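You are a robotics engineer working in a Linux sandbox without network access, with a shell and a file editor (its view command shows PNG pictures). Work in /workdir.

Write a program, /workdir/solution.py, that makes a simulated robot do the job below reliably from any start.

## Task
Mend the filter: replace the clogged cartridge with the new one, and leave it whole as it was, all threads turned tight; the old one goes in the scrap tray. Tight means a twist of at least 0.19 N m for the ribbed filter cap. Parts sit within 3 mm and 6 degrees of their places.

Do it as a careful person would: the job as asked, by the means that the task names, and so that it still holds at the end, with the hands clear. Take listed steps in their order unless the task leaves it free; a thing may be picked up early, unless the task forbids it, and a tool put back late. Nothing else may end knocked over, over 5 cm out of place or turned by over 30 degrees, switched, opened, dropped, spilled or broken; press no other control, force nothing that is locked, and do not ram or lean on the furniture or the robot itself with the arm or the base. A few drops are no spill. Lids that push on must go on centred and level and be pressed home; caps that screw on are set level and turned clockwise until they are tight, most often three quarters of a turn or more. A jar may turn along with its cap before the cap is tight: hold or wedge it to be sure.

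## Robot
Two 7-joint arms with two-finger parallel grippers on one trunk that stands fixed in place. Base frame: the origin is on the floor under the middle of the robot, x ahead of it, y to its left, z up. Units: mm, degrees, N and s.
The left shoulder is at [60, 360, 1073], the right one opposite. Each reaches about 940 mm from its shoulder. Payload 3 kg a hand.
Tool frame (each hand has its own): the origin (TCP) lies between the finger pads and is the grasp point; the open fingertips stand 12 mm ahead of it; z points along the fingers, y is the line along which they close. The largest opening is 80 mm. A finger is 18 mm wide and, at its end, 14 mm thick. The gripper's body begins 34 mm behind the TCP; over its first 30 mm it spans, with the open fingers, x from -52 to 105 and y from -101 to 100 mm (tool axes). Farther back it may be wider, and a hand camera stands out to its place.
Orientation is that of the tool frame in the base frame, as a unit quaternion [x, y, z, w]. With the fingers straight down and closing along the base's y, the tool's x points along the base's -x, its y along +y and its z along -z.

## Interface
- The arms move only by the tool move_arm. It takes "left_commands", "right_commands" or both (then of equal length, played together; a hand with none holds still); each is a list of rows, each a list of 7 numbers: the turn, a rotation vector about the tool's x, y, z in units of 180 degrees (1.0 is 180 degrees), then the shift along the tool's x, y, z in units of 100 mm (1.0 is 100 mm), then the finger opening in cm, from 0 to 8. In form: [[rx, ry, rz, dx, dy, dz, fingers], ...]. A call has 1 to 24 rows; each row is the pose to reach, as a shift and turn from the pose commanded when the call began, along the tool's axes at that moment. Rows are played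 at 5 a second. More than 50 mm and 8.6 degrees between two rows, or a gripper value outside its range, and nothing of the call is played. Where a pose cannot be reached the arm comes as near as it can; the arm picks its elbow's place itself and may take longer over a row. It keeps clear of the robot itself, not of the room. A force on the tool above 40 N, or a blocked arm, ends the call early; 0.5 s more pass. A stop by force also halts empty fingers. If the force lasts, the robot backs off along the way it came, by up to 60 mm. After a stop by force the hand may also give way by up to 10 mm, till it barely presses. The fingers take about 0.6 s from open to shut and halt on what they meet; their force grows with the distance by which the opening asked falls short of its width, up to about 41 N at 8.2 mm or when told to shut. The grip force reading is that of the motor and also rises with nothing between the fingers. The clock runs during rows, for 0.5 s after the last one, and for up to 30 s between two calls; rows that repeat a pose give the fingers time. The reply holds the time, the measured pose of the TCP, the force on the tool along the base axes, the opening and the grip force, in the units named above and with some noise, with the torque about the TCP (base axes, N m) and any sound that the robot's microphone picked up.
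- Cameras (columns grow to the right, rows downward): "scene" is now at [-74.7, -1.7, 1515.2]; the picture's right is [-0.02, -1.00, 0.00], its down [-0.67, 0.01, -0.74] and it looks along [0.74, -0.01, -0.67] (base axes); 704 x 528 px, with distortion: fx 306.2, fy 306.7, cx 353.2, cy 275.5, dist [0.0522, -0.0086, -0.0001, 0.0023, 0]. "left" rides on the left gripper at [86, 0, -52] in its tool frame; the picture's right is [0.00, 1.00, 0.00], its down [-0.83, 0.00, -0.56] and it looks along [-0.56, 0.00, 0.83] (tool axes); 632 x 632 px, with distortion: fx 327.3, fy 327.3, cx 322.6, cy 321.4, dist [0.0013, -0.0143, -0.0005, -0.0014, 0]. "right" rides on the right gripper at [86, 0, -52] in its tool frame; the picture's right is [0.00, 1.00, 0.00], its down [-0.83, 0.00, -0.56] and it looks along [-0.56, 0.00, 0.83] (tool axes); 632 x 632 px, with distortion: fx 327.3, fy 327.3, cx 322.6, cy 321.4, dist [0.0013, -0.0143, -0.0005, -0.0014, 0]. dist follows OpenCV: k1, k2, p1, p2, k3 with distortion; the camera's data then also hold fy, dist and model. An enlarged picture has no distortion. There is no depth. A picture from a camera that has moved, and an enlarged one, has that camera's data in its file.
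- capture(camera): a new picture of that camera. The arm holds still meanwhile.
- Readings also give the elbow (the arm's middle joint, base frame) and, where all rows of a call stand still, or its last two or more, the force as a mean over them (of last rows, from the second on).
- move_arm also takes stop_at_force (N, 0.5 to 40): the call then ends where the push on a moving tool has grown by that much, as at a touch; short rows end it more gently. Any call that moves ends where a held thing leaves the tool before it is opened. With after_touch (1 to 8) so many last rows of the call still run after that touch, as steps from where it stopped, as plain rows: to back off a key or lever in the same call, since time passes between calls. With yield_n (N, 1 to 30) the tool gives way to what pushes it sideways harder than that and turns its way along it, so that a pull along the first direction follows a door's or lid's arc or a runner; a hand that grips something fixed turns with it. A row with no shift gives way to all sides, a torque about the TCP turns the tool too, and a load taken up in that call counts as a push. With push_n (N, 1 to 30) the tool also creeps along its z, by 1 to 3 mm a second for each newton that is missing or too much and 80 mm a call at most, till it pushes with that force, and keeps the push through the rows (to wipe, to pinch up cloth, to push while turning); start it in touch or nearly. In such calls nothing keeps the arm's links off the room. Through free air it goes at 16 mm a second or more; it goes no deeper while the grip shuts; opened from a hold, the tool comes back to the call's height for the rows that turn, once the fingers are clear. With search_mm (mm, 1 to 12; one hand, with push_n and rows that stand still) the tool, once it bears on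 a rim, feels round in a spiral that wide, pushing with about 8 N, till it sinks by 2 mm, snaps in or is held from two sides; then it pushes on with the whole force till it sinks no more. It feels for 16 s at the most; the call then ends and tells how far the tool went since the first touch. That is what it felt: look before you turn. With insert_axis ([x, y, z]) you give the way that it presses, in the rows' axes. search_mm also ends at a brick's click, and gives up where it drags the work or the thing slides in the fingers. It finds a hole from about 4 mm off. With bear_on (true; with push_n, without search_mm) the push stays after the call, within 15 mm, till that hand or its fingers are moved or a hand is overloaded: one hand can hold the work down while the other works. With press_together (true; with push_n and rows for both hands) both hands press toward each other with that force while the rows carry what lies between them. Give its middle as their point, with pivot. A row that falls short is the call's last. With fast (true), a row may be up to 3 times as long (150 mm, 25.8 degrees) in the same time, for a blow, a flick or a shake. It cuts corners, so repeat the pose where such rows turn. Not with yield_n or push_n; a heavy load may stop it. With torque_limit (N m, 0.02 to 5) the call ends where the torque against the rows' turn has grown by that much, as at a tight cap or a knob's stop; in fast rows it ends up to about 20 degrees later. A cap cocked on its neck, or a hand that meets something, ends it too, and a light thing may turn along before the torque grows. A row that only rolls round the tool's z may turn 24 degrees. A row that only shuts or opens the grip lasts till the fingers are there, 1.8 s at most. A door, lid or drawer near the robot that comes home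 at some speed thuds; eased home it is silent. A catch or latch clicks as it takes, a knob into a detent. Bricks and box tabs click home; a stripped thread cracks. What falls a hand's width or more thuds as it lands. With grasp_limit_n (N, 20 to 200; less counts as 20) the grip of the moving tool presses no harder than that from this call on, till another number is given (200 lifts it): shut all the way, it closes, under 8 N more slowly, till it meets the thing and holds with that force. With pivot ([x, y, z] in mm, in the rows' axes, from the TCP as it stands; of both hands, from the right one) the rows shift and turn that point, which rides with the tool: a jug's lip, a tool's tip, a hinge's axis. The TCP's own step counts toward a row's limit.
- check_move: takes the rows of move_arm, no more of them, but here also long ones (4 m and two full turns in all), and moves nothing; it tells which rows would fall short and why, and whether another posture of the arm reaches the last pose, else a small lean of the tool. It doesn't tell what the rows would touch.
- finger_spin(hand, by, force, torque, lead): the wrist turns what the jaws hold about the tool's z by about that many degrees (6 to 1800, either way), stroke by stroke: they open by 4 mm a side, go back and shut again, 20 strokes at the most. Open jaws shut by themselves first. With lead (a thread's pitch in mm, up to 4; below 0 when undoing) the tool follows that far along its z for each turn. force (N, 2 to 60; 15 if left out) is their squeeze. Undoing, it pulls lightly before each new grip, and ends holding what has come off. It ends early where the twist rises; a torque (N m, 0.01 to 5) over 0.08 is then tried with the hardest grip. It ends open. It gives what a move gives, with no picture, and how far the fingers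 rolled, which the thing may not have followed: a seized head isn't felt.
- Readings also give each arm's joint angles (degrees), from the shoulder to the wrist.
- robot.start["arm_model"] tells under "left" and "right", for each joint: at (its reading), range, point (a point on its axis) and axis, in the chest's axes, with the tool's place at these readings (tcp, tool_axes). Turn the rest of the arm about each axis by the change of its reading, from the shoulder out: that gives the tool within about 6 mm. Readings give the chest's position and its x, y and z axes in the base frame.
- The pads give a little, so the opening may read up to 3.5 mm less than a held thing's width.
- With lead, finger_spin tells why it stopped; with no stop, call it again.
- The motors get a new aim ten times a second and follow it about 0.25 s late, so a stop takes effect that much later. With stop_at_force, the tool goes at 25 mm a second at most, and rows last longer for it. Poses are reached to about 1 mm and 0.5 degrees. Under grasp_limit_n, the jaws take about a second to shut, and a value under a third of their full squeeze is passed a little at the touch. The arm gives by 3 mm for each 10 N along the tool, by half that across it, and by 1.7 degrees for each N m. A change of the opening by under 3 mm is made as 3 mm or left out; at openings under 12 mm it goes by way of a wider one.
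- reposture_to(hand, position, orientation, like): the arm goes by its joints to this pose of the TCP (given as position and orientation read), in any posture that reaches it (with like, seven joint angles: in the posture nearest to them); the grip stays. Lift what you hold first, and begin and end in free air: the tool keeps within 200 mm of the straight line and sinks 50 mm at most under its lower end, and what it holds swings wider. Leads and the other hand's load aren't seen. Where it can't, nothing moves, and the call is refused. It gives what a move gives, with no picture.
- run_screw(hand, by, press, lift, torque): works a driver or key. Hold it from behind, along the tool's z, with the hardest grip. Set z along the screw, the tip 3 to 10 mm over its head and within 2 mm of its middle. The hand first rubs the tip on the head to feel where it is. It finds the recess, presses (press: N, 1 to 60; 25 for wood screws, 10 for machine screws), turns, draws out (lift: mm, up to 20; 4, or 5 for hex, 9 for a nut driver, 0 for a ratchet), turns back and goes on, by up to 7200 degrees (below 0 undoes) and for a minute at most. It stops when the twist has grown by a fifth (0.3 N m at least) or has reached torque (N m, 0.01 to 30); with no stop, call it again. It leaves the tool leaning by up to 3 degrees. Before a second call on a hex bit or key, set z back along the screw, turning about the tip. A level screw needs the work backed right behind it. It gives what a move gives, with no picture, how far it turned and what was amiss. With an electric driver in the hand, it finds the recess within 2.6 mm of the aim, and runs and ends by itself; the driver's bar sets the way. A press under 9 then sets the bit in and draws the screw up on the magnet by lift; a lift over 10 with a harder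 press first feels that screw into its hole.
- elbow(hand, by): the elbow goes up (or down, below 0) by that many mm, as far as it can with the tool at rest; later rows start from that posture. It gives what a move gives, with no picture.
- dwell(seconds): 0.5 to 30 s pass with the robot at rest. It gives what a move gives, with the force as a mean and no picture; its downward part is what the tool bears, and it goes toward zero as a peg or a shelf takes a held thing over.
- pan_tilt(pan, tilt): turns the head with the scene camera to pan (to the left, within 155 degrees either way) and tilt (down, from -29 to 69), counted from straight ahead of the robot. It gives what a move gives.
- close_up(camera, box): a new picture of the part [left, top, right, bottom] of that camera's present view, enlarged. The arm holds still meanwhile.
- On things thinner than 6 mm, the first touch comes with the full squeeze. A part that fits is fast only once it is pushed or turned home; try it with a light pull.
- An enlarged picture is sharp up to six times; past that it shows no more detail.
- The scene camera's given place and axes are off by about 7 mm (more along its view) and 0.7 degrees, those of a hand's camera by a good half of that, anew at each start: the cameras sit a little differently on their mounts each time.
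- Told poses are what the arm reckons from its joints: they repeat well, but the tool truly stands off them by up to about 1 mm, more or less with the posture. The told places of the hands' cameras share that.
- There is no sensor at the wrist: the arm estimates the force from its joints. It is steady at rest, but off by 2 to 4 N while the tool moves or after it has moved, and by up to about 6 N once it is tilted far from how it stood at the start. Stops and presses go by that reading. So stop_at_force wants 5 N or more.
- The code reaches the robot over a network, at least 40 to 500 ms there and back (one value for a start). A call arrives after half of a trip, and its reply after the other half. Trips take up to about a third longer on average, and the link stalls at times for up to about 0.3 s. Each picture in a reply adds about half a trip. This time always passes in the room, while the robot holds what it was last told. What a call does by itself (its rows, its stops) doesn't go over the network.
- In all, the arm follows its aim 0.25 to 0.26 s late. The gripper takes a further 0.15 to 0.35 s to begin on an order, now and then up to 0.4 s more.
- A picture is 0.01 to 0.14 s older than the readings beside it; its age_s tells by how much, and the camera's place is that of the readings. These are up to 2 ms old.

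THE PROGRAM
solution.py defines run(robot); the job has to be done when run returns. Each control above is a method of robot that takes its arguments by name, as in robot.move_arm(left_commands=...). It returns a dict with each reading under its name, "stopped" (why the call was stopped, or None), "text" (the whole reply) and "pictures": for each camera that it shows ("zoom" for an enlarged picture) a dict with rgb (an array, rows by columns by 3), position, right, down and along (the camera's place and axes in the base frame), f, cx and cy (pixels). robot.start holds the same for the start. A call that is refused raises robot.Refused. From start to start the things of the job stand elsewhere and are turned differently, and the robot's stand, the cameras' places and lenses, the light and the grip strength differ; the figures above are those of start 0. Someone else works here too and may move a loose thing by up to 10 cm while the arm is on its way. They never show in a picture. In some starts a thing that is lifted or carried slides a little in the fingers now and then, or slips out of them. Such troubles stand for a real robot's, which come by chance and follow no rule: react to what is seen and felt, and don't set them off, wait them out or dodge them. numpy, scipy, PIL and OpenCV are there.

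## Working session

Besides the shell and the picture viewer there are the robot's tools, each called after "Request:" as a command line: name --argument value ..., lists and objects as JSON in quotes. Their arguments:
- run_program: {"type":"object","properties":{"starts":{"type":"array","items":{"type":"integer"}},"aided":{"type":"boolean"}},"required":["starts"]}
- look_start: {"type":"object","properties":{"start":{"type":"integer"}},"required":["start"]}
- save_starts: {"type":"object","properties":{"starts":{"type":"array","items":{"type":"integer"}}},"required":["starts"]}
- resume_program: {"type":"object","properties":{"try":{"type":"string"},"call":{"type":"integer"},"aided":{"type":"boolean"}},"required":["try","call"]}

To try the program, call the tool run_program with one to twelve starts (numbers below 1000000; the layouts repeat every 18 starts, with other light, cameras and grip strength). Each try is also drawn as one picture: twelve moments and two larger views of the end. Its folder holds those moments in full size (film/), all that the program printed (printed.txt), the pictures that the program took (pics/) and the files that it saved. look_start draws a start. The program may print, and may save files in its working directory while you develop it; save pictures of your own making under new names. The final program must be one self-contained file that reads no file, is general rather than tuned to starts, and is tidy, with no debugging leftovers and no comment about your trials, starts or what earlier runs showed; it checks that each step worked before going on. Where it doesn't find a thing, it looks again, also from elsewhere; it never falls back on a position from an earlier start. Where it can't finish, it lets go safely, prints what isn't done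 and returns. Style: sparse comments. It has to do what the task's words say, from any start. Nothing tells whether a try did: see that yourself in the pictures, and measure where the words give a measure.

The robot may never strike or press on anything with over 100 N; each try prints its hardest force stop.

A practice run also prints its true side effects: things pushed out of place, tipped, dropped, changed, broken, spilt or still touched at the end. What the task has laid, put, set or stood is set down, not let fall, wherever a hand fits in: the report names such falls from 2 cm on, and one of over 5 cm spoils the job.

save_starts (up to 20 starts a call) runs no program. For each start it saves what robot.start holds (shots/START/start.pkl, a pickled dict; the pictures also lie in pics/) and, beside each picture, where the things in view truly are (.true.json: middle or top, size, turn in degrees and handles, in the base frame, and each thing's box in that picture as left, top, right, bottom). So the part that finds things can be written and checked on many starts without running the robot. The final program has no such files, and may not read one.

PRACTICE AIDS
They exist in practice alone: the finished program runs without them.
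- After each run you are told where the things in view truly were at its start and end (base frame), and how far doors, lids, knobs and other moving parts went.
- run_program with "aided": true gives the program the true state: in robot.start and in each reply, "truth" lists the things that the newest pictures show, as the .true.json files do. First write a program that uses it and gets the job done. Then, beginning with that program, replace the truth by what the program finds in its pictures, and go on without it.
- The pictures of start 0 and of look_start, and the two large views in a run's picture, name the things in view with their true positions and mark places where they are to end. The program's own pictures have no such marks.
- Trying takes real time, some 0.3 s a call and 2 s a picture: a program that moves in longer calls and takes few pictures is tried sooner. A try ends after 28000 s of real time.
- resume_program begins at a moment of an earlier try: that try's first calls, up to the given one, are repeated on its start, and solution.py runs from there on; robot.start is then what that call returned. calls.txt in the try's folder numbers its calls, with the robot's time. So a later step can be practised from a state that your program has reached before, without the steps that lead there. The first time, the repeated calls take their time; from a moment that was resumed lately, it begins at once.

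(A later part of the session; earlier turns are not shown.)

View /tmp/m0.png

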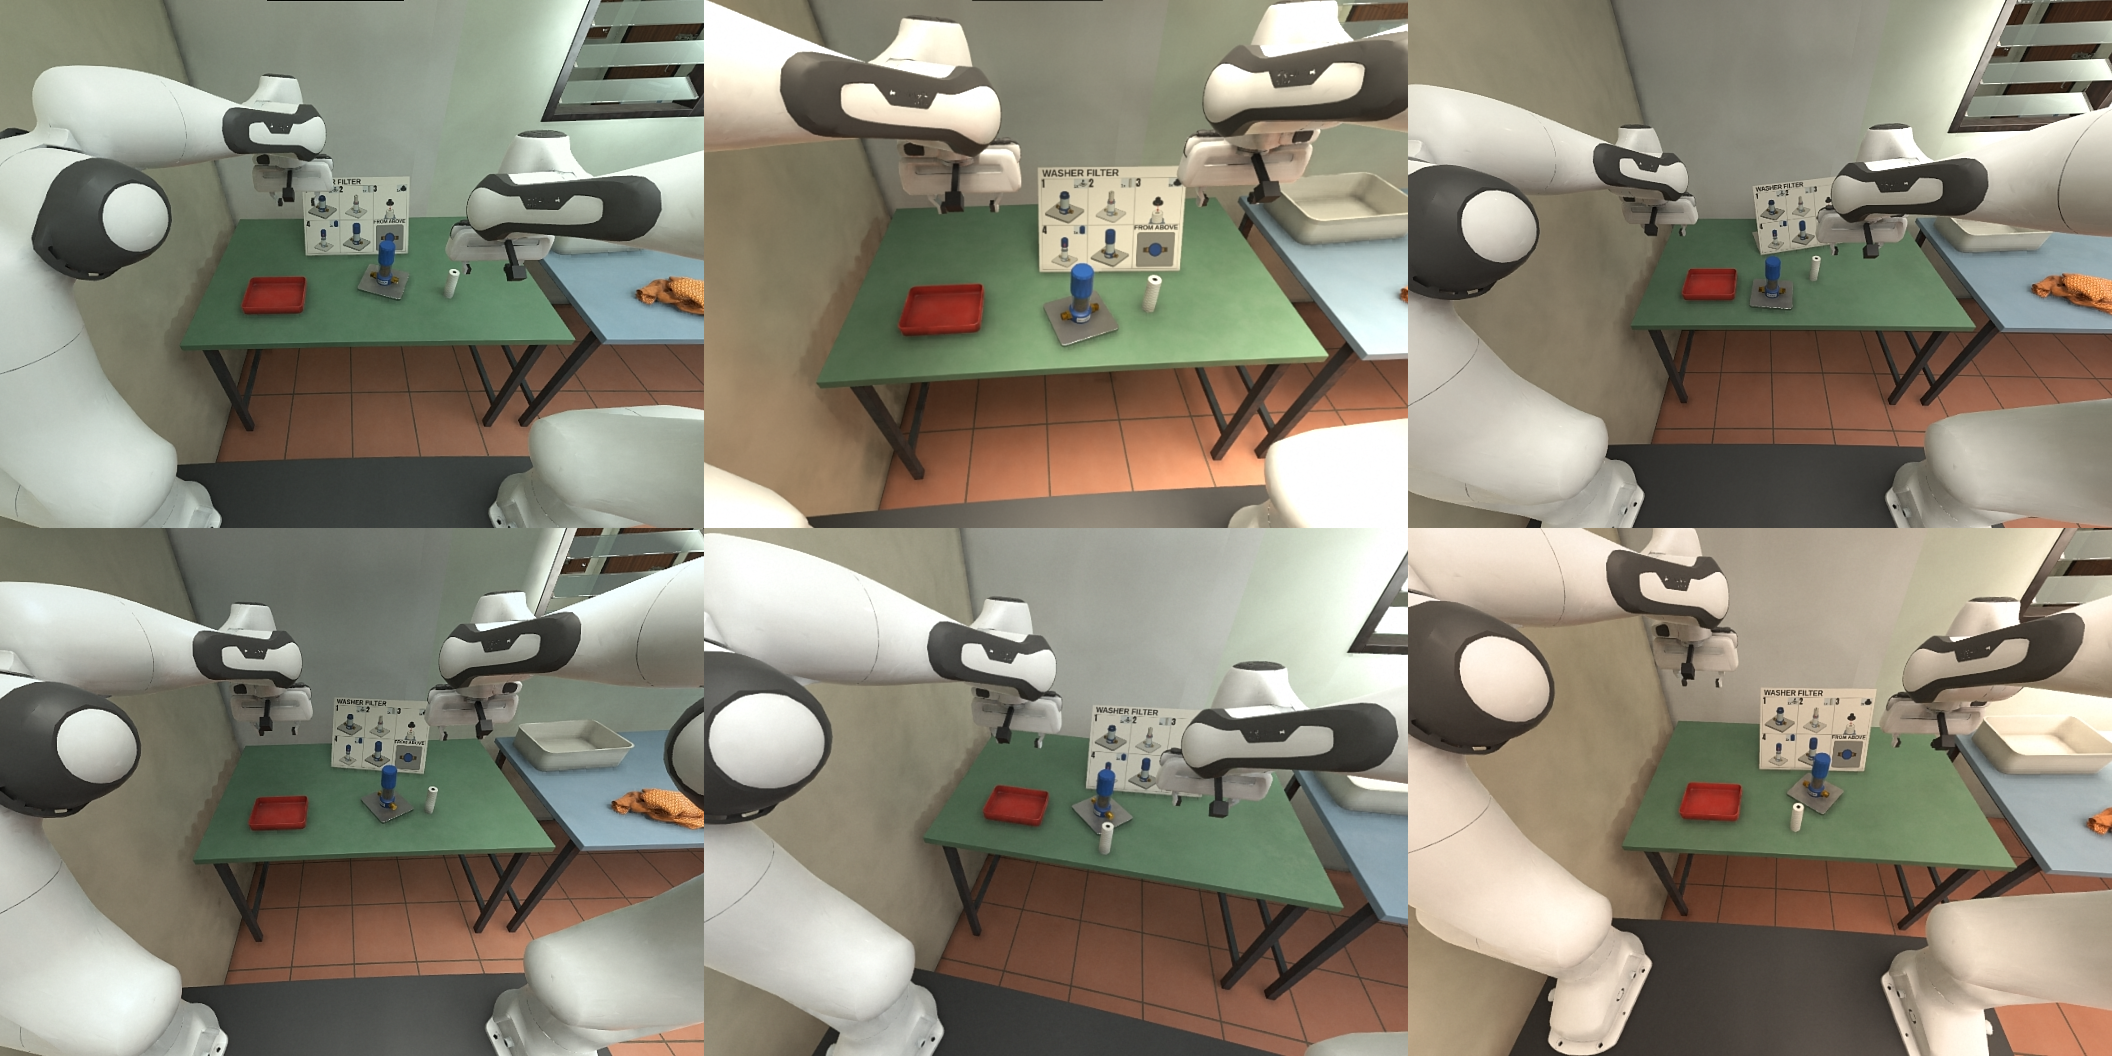

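View /tmp/m1.png

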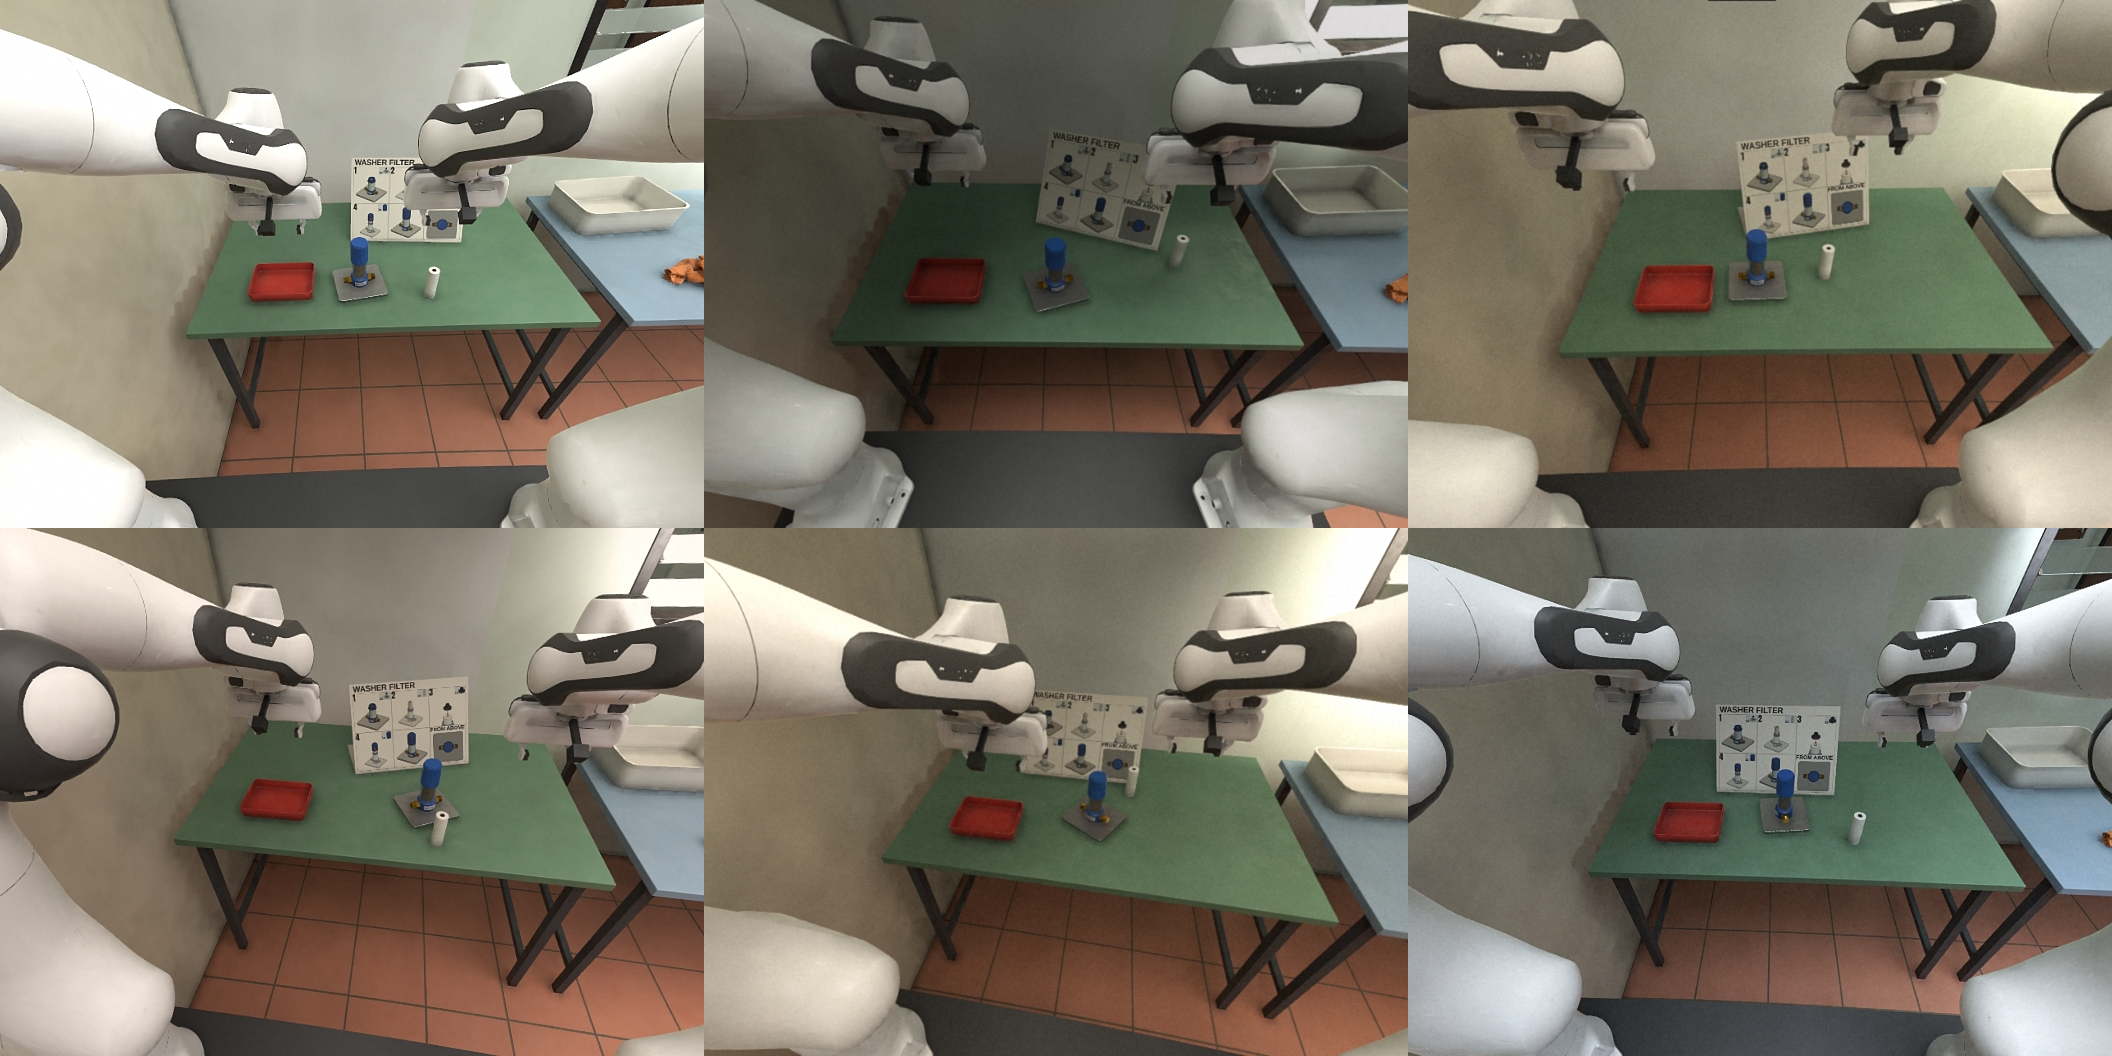

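View /tmp/m2.png

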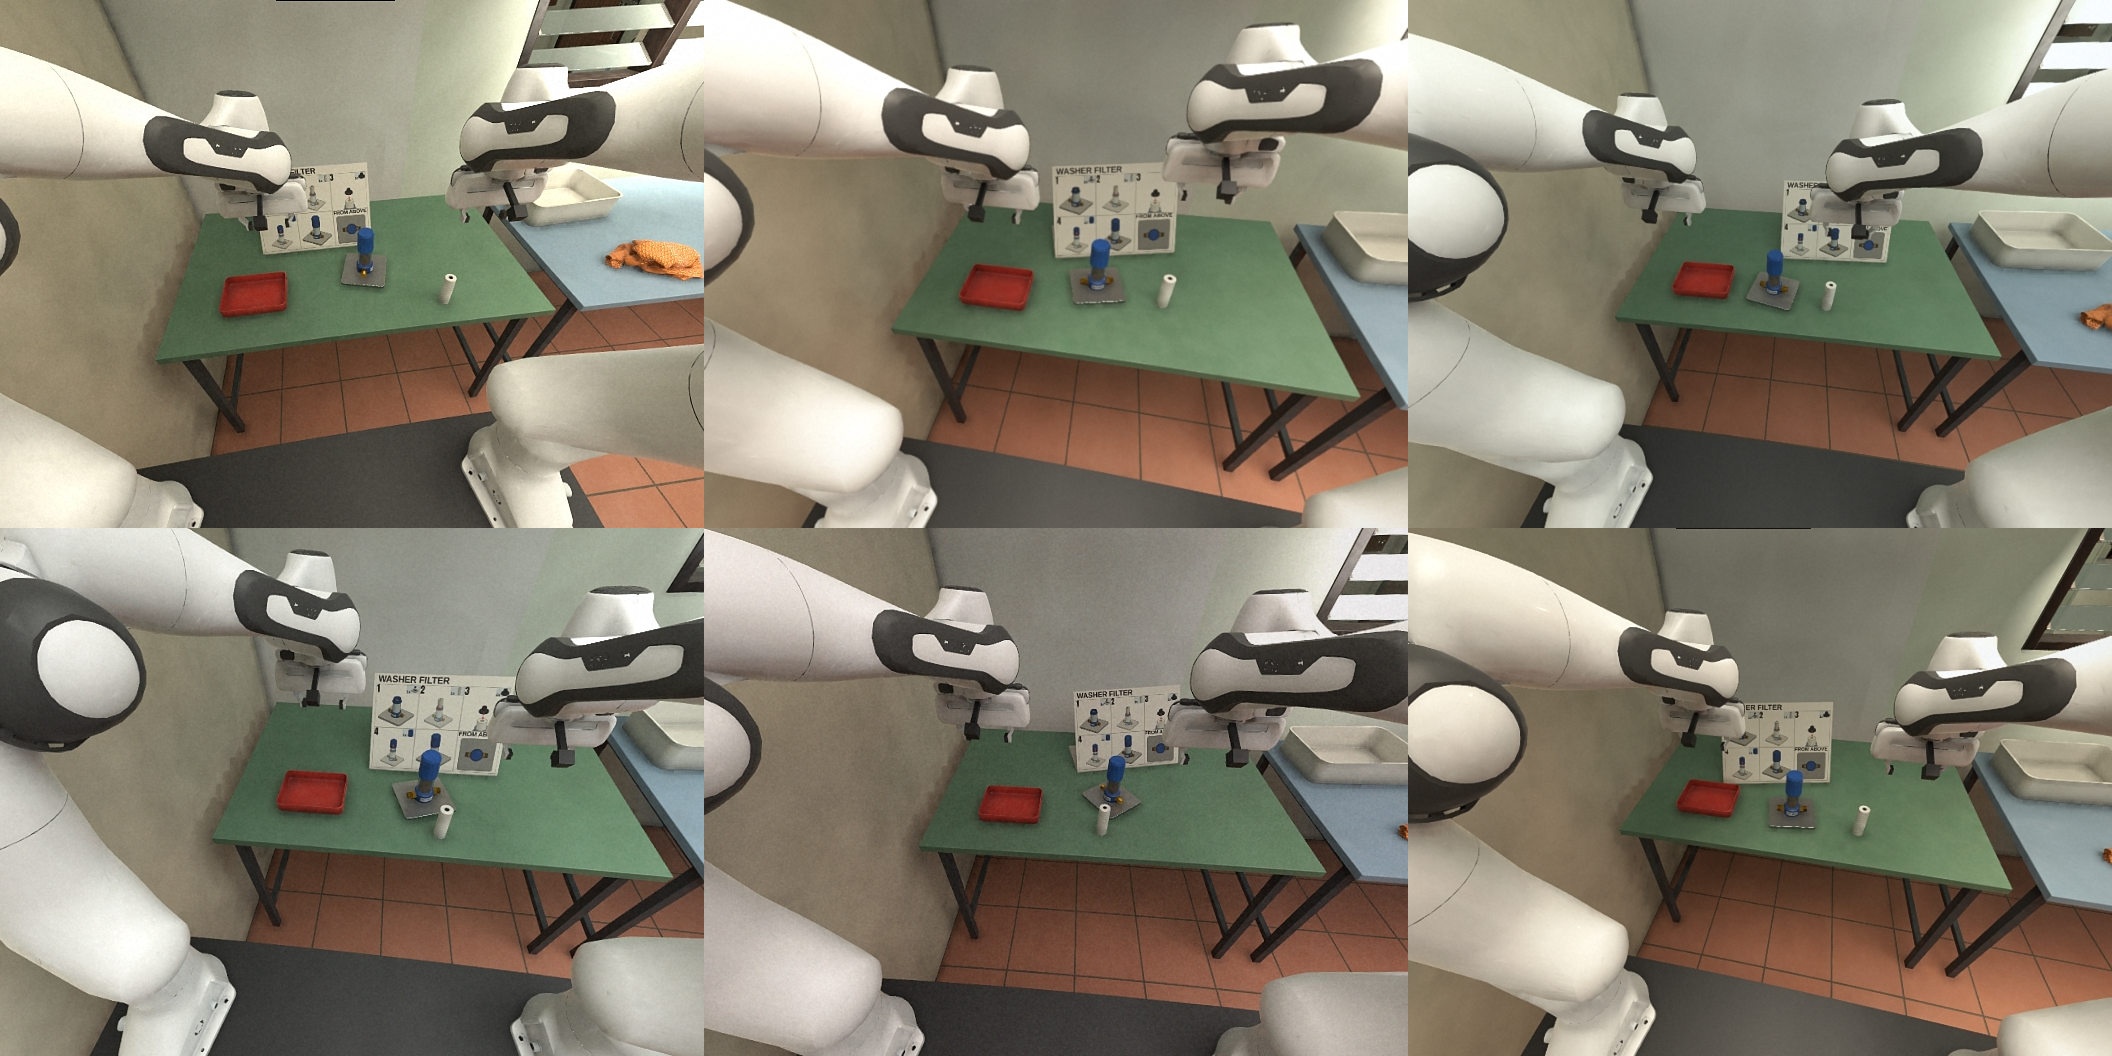

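```bash
cd /workdir; python3 -c "
import pickle,json
for i in range(18):
    seen={}
    for c in ['scene','left','right']:
        for t in json.load(open(f'shots/{i}/pics/000_{c}.true.json'))['things']:
            if 'centre' in t: seen[t['name']]=t
    d=pickle.load(open(f'shots/{i}/start.pkl','rb'))
    print(i,{k:(v['centre'],v['yaw']) for k,v in seen.items() if k not in ('clogged cartridge','ribbed filter cap')})
    print('    ',[(c,round(p['f']),p['rgb'].shape[:2],p['model']) for c,p in d['pictures'].items()], d['left_orientation'])
"
cat > solution.py <<'EOF'
import numpy as np
from PIL import Image
def run(robot):
    print(robot.start.get('truth'))
    r=robot.close_up(camera='scene',box=[1030-704,160,1195-704,280])
    print(r['text'])
    print(r.keys(), {k:v for k,v in r['pictures']['zoom'].items() if k!='rgb'}, r['pictures']['zoom']['rgb'].shape)
    r=robot.close_up(camera='scene',box=[330,255,470,355])
    r=robot.close_up(camera='left',box=[0,300,330,630])
    r=robot.close_up(camera='right',box=[300,300,630,630])
    r=robot.move_arm(left_commands=[[0,0,0,0,0,0,8]])
    print(r['text'])
    print(r.keys(), r['pictures'].keys())
    r=robot.check_move(left_commands=[[0,0,0,-3,-2,2.5,8]])
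    print(r)
EOF
```

```text
0 {'washer filter body': ([741.0, -124.0, 802.0], -112.0), 'cartridge': ([674.0, -344.0, 794.0], -13.0), 'scrap tray': ([670.0, 260.0, 757.0], -90.0)}
     [('scene', 306, (528, 704), 'radial'), ('right', 327, (632, 632), 'radial'), ('left', 327, (632, 632), 'radial')] [0.0, 1.0, 0.0, 0.0]
1 {'washer filter body': ([578.0, -100.0, 802.0], -73.0), 'cartridge': ([604.0, -290.0, 794.0], -173.0), 'scrap tray': ([620.0, 260.0, 757.0], -90.0)}
     [('scene', 373, (528, 704), 'radial'), ('right', 327, (632, 632), 'radial'), ('left', 327, (632, 632), 'radial')] [0.0, 1.0, 0.0, 0.0]
2 {'washer filter body': ([676.0, -34.0, 802.0], -95.0), 'cartridge': ([772.0, -208.0, 794.0], 131.0), 'scrap tray': ([720.0, 210.0, 757.0], -90.0)}
     [('scene', 275, (528, 704), 'radial'), ('right', 327, (632, 632), 'radial'), ('left', 327, (632, 632), 'radial')] [0.0, 1.0, 0.0, 0.0]
3 {'washer filter body': ([759.0, -148.0, 802.0], -152.0), 'cartridge': ([719.0, -304.0, 794.0], 58.0), 'scrap tray': ([720.0, 260.0, 757.0], -90.0)}
     [('scene', 288, (528, 704), 'radial'), ('right', 327, (632, 632), 'radial'), ('left', 327, (632, 632), 'radial')] [0.0, 1.0, 0.0, 0.0]
4 {'washer filter body': ([751.0, 17.0, 802.0], -137.0), 'cartridge': ([592.0, -7.0, 794.0], -3.0), 'scrap tray': ([720.0, 310.0, 757.0], -90.0)}
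     [('scene', 323, (528, 704), 'radial'), ('right', 327, (632, 632), 'radial'), ('left', 327, (632, 632), 'radial')] [0.0, 1.0, 0.0, 0.0]
5 {'washer filter body': ([643.0, -162.0, 802.0], -126.0), 'cartridge': ([483.0, -85.0, 794.0], 154.0), 'scrap tray': ([570.0, 210.0, 757.0], -90.0)}
     [('scene', 276, (528, 704), 'radial'), ('right', 327, (632, 632), 'radial'), ('left', 327, (632, 632), 'radial')] [0.001, 1.0, 0.0, 0.001]
6 {'washer filter body': ([713.0, -41.0, 802.0], -80.0), 'cartridge': ([652.0, -262.0, 794.0], -171.0), 'scrap tray': ([720.0, 210.0, 757.0], -90.0)}
     [('scene', 328, (528, 704), 'radial'), ('right', 327, (632, 632), 'radial'), ('left', 327, (632, 632), 'radial')] [0.0, 1.0, 0.0, 0.0]
7 {'washer filter body': ([560.0, -1.0, 802.0], -71.0), 'cartridge': ([658.0, -366.0, 794.0], 113.0), 'scrap tray': ([570.0, 310.0, 757.0], -90.0)}
     [('scene', 342, (528, 704), 'radial'), ('right', 327, (632, 632), 'radial'), ('left', 327, (632, 632), 'radial')] [0.0, 1.0, 0.0, 0.0]
8 {'washer filter body': ([657.0, -13.0, 802.0], -88.0), 'cartridge': ([680.0, -210.0, 794.0], 5.0), 'scrap tray': ([620.0, 210.0, 757.0], -90.0)}
     [('scene', 365, (528, 704), 'radial'), ('right', 327, (632, 632), 'radial'), ('left', 327, (632, 632), 'radial')] [-0.001, 1.0, 0.0, 0.0]
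9 {'washer filter body': ([807.0, -108.0, 802.0], -63.0), 'cartridge': ([664.0, -138.0, 794.0], 28.0), 'scrap tray': ([770.0, 360.0, 757.0], -90.0)}
     [('scene', 359, (528, 704), 'radial'), ('right', 327, (632, 632), 'radial'), ('left', 327, (632, 632), 'radial')] [0.0, 1.0, 0.0, 0.0]
10 {'washer filter body': ([738.0, 26.0, 802.0], -122.0), 'cartridge': ([886.0, -87.0, 794.0], -103.0), 'scrap tray': ([670.0, 360.0, 757.0], -90.0)}
     [('scene', 339, (528, 704), 'radial'), ('right', 327, (632, 632), 'radial'), ('left', 327, (632, 632), 'radial')] [-0.001, 1.0, 0.0, -0.001]
11 {'washer filter body': ([725.0, -40.0, 802.0], -174.0), 'cartridge': ([622.0, -254.0, 794.0], 5.0), 'scrap tray': ([670.0, 260.0, 757.0], -90.0)}
     [('scene', 336, (528, 704), 'radial'), ('right', 327, (632, 632), 'radial'), ('left', 327, (632, 632), 'radial')] [-0.001, 1.0, 0.0, -0.001]
12 {'washer filter body': ([689.0, -165.0, 802.0], -15.0), 'cartridge': ([515.0, -397.0, 794.0], -129.0), 'scrap tray': ([620.0, 210.0, 757.0], -90.0), 'filter leaflet': ([928.0, -9.0, 873.0], -90.0)}
     [('scene', 304, (528, 704), 'radial'), ('right', 327, (632, 632), 'radial'), ('left', 327, (632, 632), 'radial')] [0.0, 1.0, 0.0, 0.0]
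13 {'washer filter body': ([686.0, 8.0, 802.0], -77.0), 'cartridge': ([647.0, -194.0, 794.0], -155.0), 'scrap tray': ([620.0, 310.0, 757.0], -90.0)}
     [('scene', 334, (528, 704), 'radial'), ('right', 327, (632, 632), 'radial'), ('left', 327, (632, 632), 'radial')] [0.0, 1.0, 0.0, 0.0]
14 {'washer filter body': ([655.0, 52.0, 802.0], -103.0), 'cartridge': ([605.0, -134.0, 794.0], -36.0), 'scrap tray': ([670.0, 310.0, 757.0], -90.0)}
     [('scene', 294, (528, 704), 'radial'), ('right', 327, (632, 632), 'radial'), ('left', 327, (632, 632), 'radial')] [0.0, 1.0, 0.0, 0.0]
15 {'washer filter body': ([638.0, -130.0, 802.0], -72.0), 'cartridge': ([505.0, -172.0, 794.0], -9.0), 'scrap tray': ([620.0, 210.0, 757.0], -90.0)}
     [('scene', 326, (528, 704), 'radial'), ('right', 327, (632, 632), 'radial'), ('left', 327, (632, 632), 'radial')] [0.0, 1.0, 0.0, 0.0]
16 {'washer filter body': ([790.0, -137.0, 802.0], -141.0), 'cartridge': ([633.0, -98.0, 794.0], -146.0), 'scrap tray': ([720.0, 210.0, 757.0], -90.0)}
     [('scene', 316, (528, 704), 'radial'), ('right', 327, (632, 632), 'radial'), ('left', 327, (632, 632), 'radial')] [0.0, 1.0, 0.001, -0.001]
17 {'washer filter body': ([711.0, 54.0, 802.0], -82.0), 'cartridge': ([665.0, -172.0, 794.0], -38.0), 'scrap tray': ([720.0, 360.0, 757.0], -90.0)}
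     [('scene', 306, (528, 704), 'radial'), ('right', 327, (632, 632), 'radial'), ('left', 327, (632, 632), 'radial')] [0.0, 1.0, 0.0, 0.0]
```

Request:
run_program --starts '[1]' --aided true

```text
start 1: the program ran to its end; ended at 2 s after 6 calls; force stops 0; side effects: none; picture: runs/002_start1/film.png
truly, at the start (base frame, mm): washer filter body middle [578.0, -100.0, 802.0], turned -73.0 degrees; cartridge middle [604.0, -290.0, 794.0], turned -173.0 degrees; ribbed filter cap middle [578.0, -100.0, 882.0], turned -73.0 degrees; clogged cartridge middle [578.0, -100.0, 837.0], turned -73.0 degrees; scrap tray top [620.0, 260.0, 744.0], turned -90.0 degrees; scrap tray middle [620.0, 260.0, 757.0], turned -90.0 degrees
truly, at the end (base frame, mm): washer filter body middle [578.0, -100.0, 802.0], turned -73.0 degrees; cartridge middle [604.0, -290.0, 794.0], turned -173.0 degrees; ribbed filter cap middle [578.0, -100.0, 882.0], turned -73.0 degrees; clogged cartridge middle [578.0, -100.0, 837.0], turned -73.0 degrees; scrap tray top [620.0, 260.0, 744.0], turned -90.0 degrees; scrap tray middle [620.0, 260.0, 757.0], turned -90.0 degrees
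tion: [0.0, 1.0, 0.0, 0.0]
left_wrist_force: [-0.1, 0.0, 0.0]
left_mean force: [-0.02, 0.04, 0.02]
left_ft_torque: [-0.01, -0.01, 0.0]
left_grip_width: 80.0
left_grip_force: 0.1
left_joint angles: [21.1, -5.1, 4.7, 116.3, 0.5, 68.8, 25.7]
left_elbow: [108.0, 334.2, 1395.1]
right_position: [508.6, -346.5, 1139.3]
right_orientation: [0.0, 1.0, 0.0, 0.0]
right_wrist_force: [0.0, -0.1, -0.1]
right_mean force: [0.0, 0.0, 0.02]
right_ft_torque: [0.01, -0.01, 0.0]
right_grip_width: 80.0
right_grip_force: 0.2
right_joint angles: [2.7, -19.6, -0.9, 129.4, -0.3, 70.3, 2.0]
right_elbow: [32.0, -362.8, 1397.8]
left joints allow a turn about the tool's z of: [230.0, -90.0]
chest position: [0.1, -0.0, 1073.0]
chest axes: [[1.0, 0.0, 0.0], [0.0, 1.0, 0.0], [0.0, 0.0, 1.0]]
head pan, tilt: [-3.6, 43.8]
dict_keys(['stopped', 'text', 'clock', 'left_position', 'left_orientation', 'left_wrist_force', 'left_mean force', 'left_ft_torque', 'left_grip_width', 'left_grip_force', 'left_joint angles', 'left_elbow', 'right_position', 'right_orientation', 'right_wrist_force', 'right_mean force', 'right_ft_torque', 'right_grip_width', 'right_grip_force', 'right_joint angles', 'right_elbow', "left joints allow a turn about the tool's z of", 'chest position', 'chest axes', 'head pan, tilt', 'truth', 'pictures']) dict_keys([])
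{'stopped': None, 'text': 'left hand would fall short: row 1 (row 1: the arm is stretched; short by 103.0 mm and 0.0 degrees; no clear posture reaches the last pose from here)', 'left hand would fall short': 'row 1 (row 1: the arm is stretched; short by 103.0 mm and 0.0 degrees; no clear posture reaches the last pose from here)', 'truth': [{'name': 'washer filter body', 'centre': [578.0, -100.0, 802.0], 'size': [160.0, 150.0, 125.0], 'yaw': -73.0, 'tilt': 0, 'foot_top_z': [740.0, 865.0]}, {'name': 'cartridge', 'centre': [604.0, -290.0, 794.0], 'size': [34.0, 34.0, 108.0], 'yaw': -173.0, 'tilt': 0, 'foot_top_z': [740.0, 848.0]}, {'name': 'ribbed filter cap', 'centre': [578.0, -100.0, 882.0], 'size': [54.0, 54.0, 66.0], 'yaw': -73.0, 'tilt': 0, 'foot_top_z': [849.0, 915.0]}, {'name': 'clogged cartridge', 'centre': [578.0, -100.0, 837.0], 'size': [34.0, 34.0, 108.0], 'yaw': -73.0, 'tilt': 0, 'foot_top_z': [783.0, 891.0]}, {'name': 'scrap tray', 'top': [620.0, 260.0, 744.0], 'size': [194.0, 144.0], 'yaw': -90.0}, {'name': 'scrap tray', 'centre': [620.0, 260.0, 757.0], 'size': [200.0, 150.0, 35.0], 'yaw': -90.0, 'tilt': 0, 'foot_top_z': [740.0, 775.0]}], 'pictures': {}}
```

```bash
cd /workdir; ls -R runs/002_start1 | head -40; cat runs/002_start1/printed.txt | head -60 | cut -c1-400; cat runs/002_start1/calls.txt
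```

```text
runs/002_start1:
calls.txt
film
film.png
pics
printed.txt
solution.py

runs/002_start1/film:
00_0s.png
01_0s.png
02_0s.png
03_0s.png
04_0s.png
05_0s.png
06_2s.png
07_2s.png
08_2s.png
09_2s.png
10_2s.png
11_2s.png

runs/002_start1/pics:
000_left.json
000_left.png
000_right.json
000_right.png
000_scene.json
000_scene.png
001_zoom.json
001_zoom.png
002_zoom.json
002_zoom.png
003_zoom.json
003_zoom.png
004_zoom.json
004_zoom.png
[{'name': 'washer filter body', 'centre': [578.0, -100.0, 802.0], 'size': [160.0, 150.0, 125.0], 'yaw': -73.0, 'tilt': 0, 'foot_top_z': [740.0, 865.0]}, {'name': 'cartridge', 'centre': [604.0, -290.0, 794.0], 'size': [34.0, 34.0, 108.0], 'yaw': -173.0, 'tilt': 0, 'foot_top_z': [740.0, 848.0]}, {'name': 'ribbed filter cap', 'centre': [578.0, -100.0, 882.0], 'size': [54.0, 54.0, 66.0], 'yaw': -73.0,
4.30 times; it has an f, cx and cy of its own
dict_keys(['stopped', 'text', '4.30 times; it has an f, cx and cy of its own', 'truth', 'pictures']) {'position': array([ -76. ,   -5.6, 1513. ]), 'right': array([-0.0631, -0.998 ,  0.    ]), 'down': array([-0.6909,  0.0437, -0.7217]), 'along': array([ 0.7202, -0.0455, -0.6922]), 'f': 1604.9, 'cx': 116.9, 'cy': 499.3, 'age_s': 0.035} (525, 704, 3)
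clock: 2.1
left_position: [536.4, 127.5, 1125.8]
left_orientation: [0.0, 1.0, 0.0, 0.0]
left_wrist_force: [-0.1, 0.0, 0.0]
left_mean force: [-0.02, 0.04, 0.02]
left_ft_torque: [-0.01, -0.01, 0.0]
left_grip_width: 80.0
left_grip_force: 0.1
left_joint angles: [21.1, -5.1, 4.7, 116.3, 0.5, 68.8, 25.7]
left_elbow: [108.0, 334.2, 1395.1]
right_position: [508.6, -346.5, 1139.3]
right_orientation: [0.0, 1.0, 0.0, 0.0]
right_wrist_force: [0.0, -0.1, -0.1]
right_mean force: [0.0, 0.0, 0.02]
right_ft_torque: [0.01, -0.01, 0.0]
right_grip_width: 80.0
right_grip_force: 0.2
right_joint angles: [2.7, -19.6, -0.9, 129.4, -0.3, 70.3, 2.0]
right_elbow: [32.0, -362.8, 1397.8]
left joints allow a turn about the tool's z of: [230.0, -90.0]
chest position: [0.1, -0.0, 1073.0]
chest axes: [[1.0, 0.0, 0.0], [0.0, 1.0, 0.0], [0.0, 0.0, 1.0]]
head pan, tilt: [-3.6, 43.8]
dict_keys(['stopped', 'text', 'clock', 'left_position', 'left_orientation', 'left_wrist_force', 'left_mean force', 'left_ft_torque', 'left_grip_width', 'left_grip_force', 'left_joint angles', 'left_elbow', 'right_position', 'right_orientation', 'right_wrist_force', 'right_mean force', 'right_ft_torque', 'right_grip_width', 'right_grip_force', 'right_joint angles', 'right_elbow', "left joints allow
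{'stopped': None, 'text': 'left hand would fall short: row 1 (row 1: the arm is stretched; short by 103.0 mm and 0.0 degrees; no clear posture reaches the last pose from here)', 'left hand would fall short': 'row 1 (row 1: the arm is stretched; short by 103.0 mm and 0.0 degrees; no clear posture reaches the last pose from here)', 'truth': [{'name': 'washer filter body', 'centre': [578.0, -100.0, 8
1 0.1 s close_up
2 0.4 s close_up
3 0.7 s close_up
4 1.1 s close_up
5 2.1 s move_arm
6 2.2 s check_move
```

View /workdir/runs/002_start1/pics/001_zoom.png

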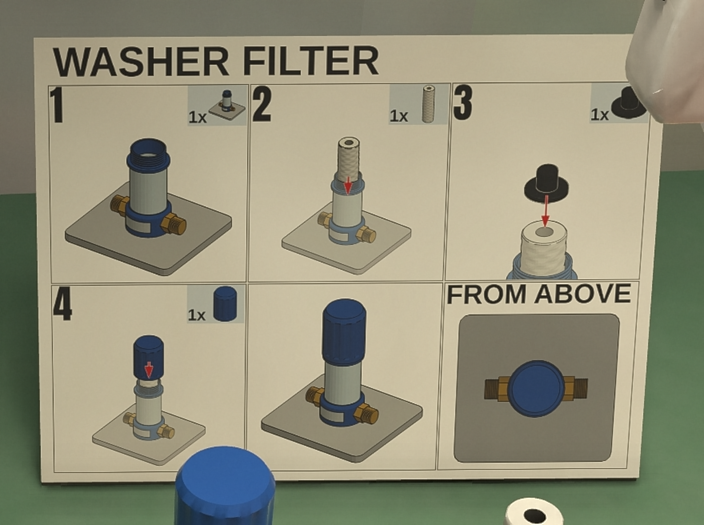

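View /workdir/runs/002_start1/pics/002_zoom.png

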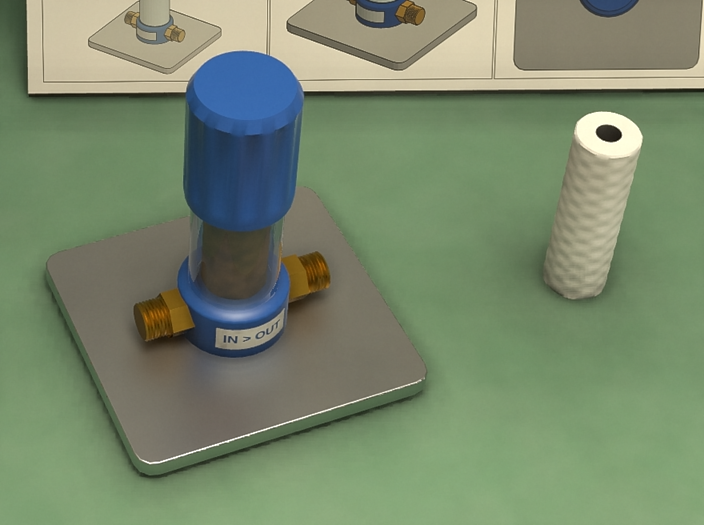

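View /workdir/runs/002_start1/pics/003_zoom.png

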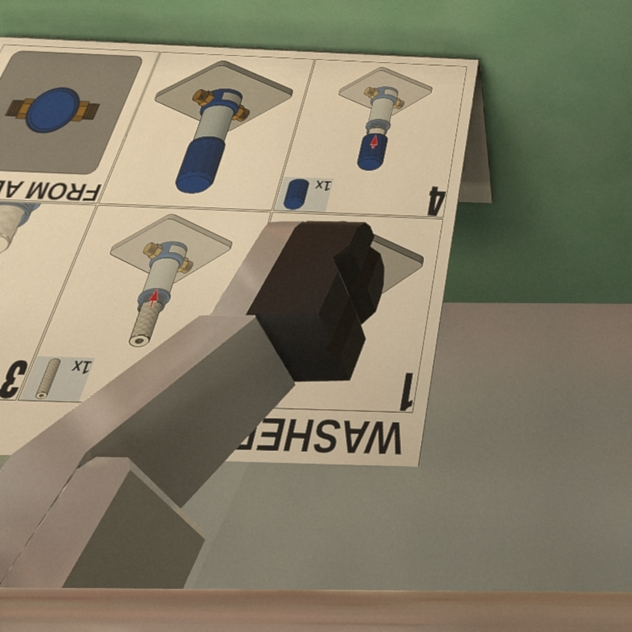

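```bash
mkdir -p /workdir/dev; cd /workdir; cat > dev/xlib.py <<'EOF'
import numpy as np, math
from scipy.spatial.transform import Rotation as Rot
DOWN=np.diag([-1.,1.,-1.])
def Rz(a): return Rot.from_euler('z',a,degrees=True).as_matrix()
def Ry(a): return Rot.from_euler('y',a,degrees=True).as_matrix()
def ori(yaw,tilt=0): return Rz(yaw)@Ry(-tilt)@DOWN
class Hand:
    def __init__(s,robot,side):
        s.robot,s.side=robot,side; s.read(robot.start); s.grip=s.width/10
    def read(s,r):
        s.r=r; k=s.side+'_'
        s.p=np.array(r[k+'position']); s.R=Rot.from_quat(r[k+'orientation']).as_matrix()
        s.width=r[k+'grip_width']; s.F=np.array(r[k+'wrist_force']); s.T=np.array(r[k+'ft_torque']); s.q=r[k+'joint angles']; s.gf=r[k+'grip_force']
        return r
    def show(s,tag=''):
        r=s.r
        extra={k:v for k,v in r.items() if not k.startswith(('left_','right_','chest','head','text','truth','pictures','clock','stopped'))}
        yaw=math.degrees(math.atan2(-s.R[0,1],s.R[1,1]))
        print(tag,s.side,'t',r['clock'],'p',s.p,'yaw %.1f'%yaw,'z',s.R[:,2].round(3),'w',s.width,'gf',s.gf,'F',s.F,r.get(s.side+'_mean force'),'T',s.T,'q',s.q,'stop',r['stopped'],extra)
    def rows(s,rows,**kw):
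        return s.read(s.robot.move_arm(**{s.side+'_commands':[[float(x) for x in r] for r in rows]},**kw))
    def go(s,p=None,R=None,grip=None,step=40,turn=8,hold=0,**kw):
        p=s.p if p is None else np.array(p,float); R=s.R if R is None else R
        if grip is not None: s.grip=grip
        while True:
            d=s.R.T@(p-s.p); w=Rot.from_matrix(s.R.T@R).as_rotvec(degrees=True)
            n=max(1,math.ceil(np.linalg.norm(d)/step),math.ceil(np.linalg.norm(w)/turn))
            m=min(n,24-hold)
            rows=[[*(w/180*i/n),*(d/100*i/n),s.grip] for i in range(1,m+1)]
            r=s.rows(rows+[rows[-1]]*hold,**kw)
            if m==n or r['stopped']: return r
    def jaws(s,g,**kw):
        s.grip=g
        return s.rows([[0,0,0,0,0,0,g]]*2,**kw)
    def roll(s,deg,dz=0,per=12,**kw):
        n=min(24,math.ceil(abs(deg)/per))
        return s.rows([[0,0,deg/180*i/n,0,0,dz/100*i/n,s.grip] for i in range(1,n+1)],**kw)
def truth(r,name):
    for t in r.get('truth',[]):
        if t['name']==name and 'centre' in t: return t
def showtruth(r):
    for t in r.get('truth',[]):
        if 'centre' in t: print('   ',t['name'],t['centre'],t['size'],t['yaw'],t['tilt'],t['foot_top_z'])
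EOF
cat > dev/x1.py <<'EOF'
def run(robot):
    h=Hand(robot,'right'); L=Hand(robot,'left')
    c=np.array(truth(robot.start,'ribbed filter cap')['centre'])
    L.go([450,350,1120]); L.show()
    h.go([c[0],c[1],1000],ori(0)); h.show('above')
    robot.capture(camera='right')
    h.go([c[0],c[1],935],ori(0)); h.show('above')
    robot.capture(camera='right')
    h.go([c[0],c[1],895],ori(80)); h.show('at')
    robot.capture(camera='right')
    h.jaws(0); h.show('shut')
    robot.capture(camera='right')
    for k in range(12):
        h.roll(-15,per=5); h.show('roll'); showtruth(robot.capture(camera='scene')) if k%4==3 else None
    robot.capture(camera='right')
EOF
cat dev/xlib.py dev/x1.py > solution.py
```

```text
(no output)
```

Request:
run_program --starts '[1]' --aided true

```text
start 1: the program ran to its end; ended at 28 s after 25 calls; force stops 0; side effects: filter cap is still touched; picture: runs/003_start1/film.png
truly, at the start (base frame, mm): washer filter body middle [578.0, -100.0, 802.0], turned -73.0 degrees; cartridge middle [604.0, -290.0, 794.0], turned -173.0 degrees; ribbed filter cap middle [578.0, -100.0, 882.0], turned -73.0 degrees; clogged cartridge middle [578.0, -100.0, 837.0], turned -73.0 degrees; scrap tray top [620.0, 260.0, 744.0], turned -90.0 degrees; scrap tray middle [620.0, 260.0, 757.0], turned -90.0 degrees
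truly, at the end (base frame, mm): washer filter body middle [578.0, -100.0, 802.0], turned -73.0 degrees; cartridge middle [604.0, -290.0, 794.0], turned -173.0 degrees; ribbed filter cap middle [578.0, -100.0, 884.0], turned 107.0 degrees; clogged cartridge middle [578.0, -100.0, 837.0], turned -73.0 degrees; scrap tray top [620.0, 260.0, 744.0], turned -90.0 degrees; filter leaflet middle [850.0, -213.0, 873.0], turned -93.0 degrees; scrap tray middle [620.0, 260.0, 757.0], turned -90.0 degrees
24 -0.09 -0.15] q [-12.3, 25.2, 40.0, 119.8, -23.8, 43.0, -142.4] stop None {"right joints allow a turn about the tool's z of": [280.0, -90.0]}
roll right t 22.2 p [578.6 -99.7 895.1] yaw -159.9 z [ 0.    -0.002 -1.   ] w 54.4 gf 25.0 F [-1.3  2.4  1.1] None T [-0.15 -0.03 -0.07] q [-14.8, 26.2, 42.6, 119.6, -25.8, 43.5, -156.2] stop None {"right joints allow a turn about the tool's z of": [300.0, -70.0]}
    washer filter body [578.0, -100.0, 802.0] [160.0, 150.0, 125.0] -73.0 0 [740.0, 865.0]
    cartridge [604.0, -290.0, 794.0] [34.0, 34.0, 108.0] -173.0 0 [740.0, 848.0]
    ribbed filter cap [578.0, -100.0, 883.0] [54.0, 54.0, 66.0] 47.0 0 [850.0, 917.0]
    clogged cartridge [578.0, -100.0, 837.0] [34.0, 34.0, 108.0] -73.0 0 [783.0, 891.0]
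    filter leaflet [850.0, -213.0, 873.0] [420.0, 193.0, 265.0] -93.0 0 [740.0, 1005.0]
    scrap tray [620.0, 260.0, 757.0] [200.0, 150.0, 35.0] -90.0 0 [740.0, 775.0]
roll right t 23.8 p [578.5 -99.5 895.3] yaw -144.7 z [ 0.001 -0.002 -1.   ] w 54.4 gf 24.8 F [-2.   2.4  2.2] None T [-0.19 -0.19 -0.15] q [-17.2, 27.2, 45.2, 119.5, -28.0, 44.1, -169.8] stop None {"right joints allow a turn about the tool's z of": [310.0, -60.0]}
roll right t 25.1 p [578.4 -99.4 895.4] yaw -129.7 z [ 0.001 -0.002 -1.   ] w 54.4 gf 25.3 F [-0.6  2.2  3.2] None T [-0.25  0.04 -0.1 ] q [-19.7, 28.5, 47.9, 119.3, -30.2, 44.8, -183.4] stop None {"right joints allow a turn about the tool's z of": [330.0, -40.0]}
roll right t 26.4 p [578.3 -99.3 895.5] yaw -114.6 z [ 0.001 -0.002 -1.   ] w 54.4 gf 24.8 F [-4.6  2.7  3. ] None T [-0.22 -0.18 -0.1 ] q [-22.1, 29.9, 50.5, 119.1, -32.6, 45.7, -196.9] stop None {"right joints allow a turn about the tool's z of": [340.0, -30.0]}
roll right t 27.7 p [578.1 -99.3 895.6] yaw -100.1 z [ 0.003 -0.    -1.   ] w 54.4 gf 25.2 F [-3.1  5.4  2.3] None T [-0.29 -0.09 -0.05] q [-26.9, 33.4, 56.0, 118.6, -38.0, 47.9, -208.2] stop None {"right joints allow a turn about the tool's z of": [360.0, -10.0]}
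    washer filter body [578.0, -100.0, 802.0] [160.0, 150.0, 125.0] -73.0 0 [740.0, 865.0]
    cartridge [604.0, -290.0, 794.0] [34.0, 34.0, 108.0] -173.0 0 [740.0, 848.0]
    ribbed filter cap [578.0, -100.0, 884.0] [54.0, 54.0, 66.0] 107.0 0 [850.0, 917.0]
    clogged cartridge [578.0, -100.0, 837.0] [34.0, 34.0, 108.0] -73.0 0 [783.0, 891.0]
    filter leaflet [850.0, -213.0, 873.0] [420.0, 193.0, 265.0] -93.0 0 [740.0, 1005.0]
    scrap tray [620.0, 260.0, 757.0] [200.0, 150.0, 35.0] -90.0 0 [740.0, 775.0]
```

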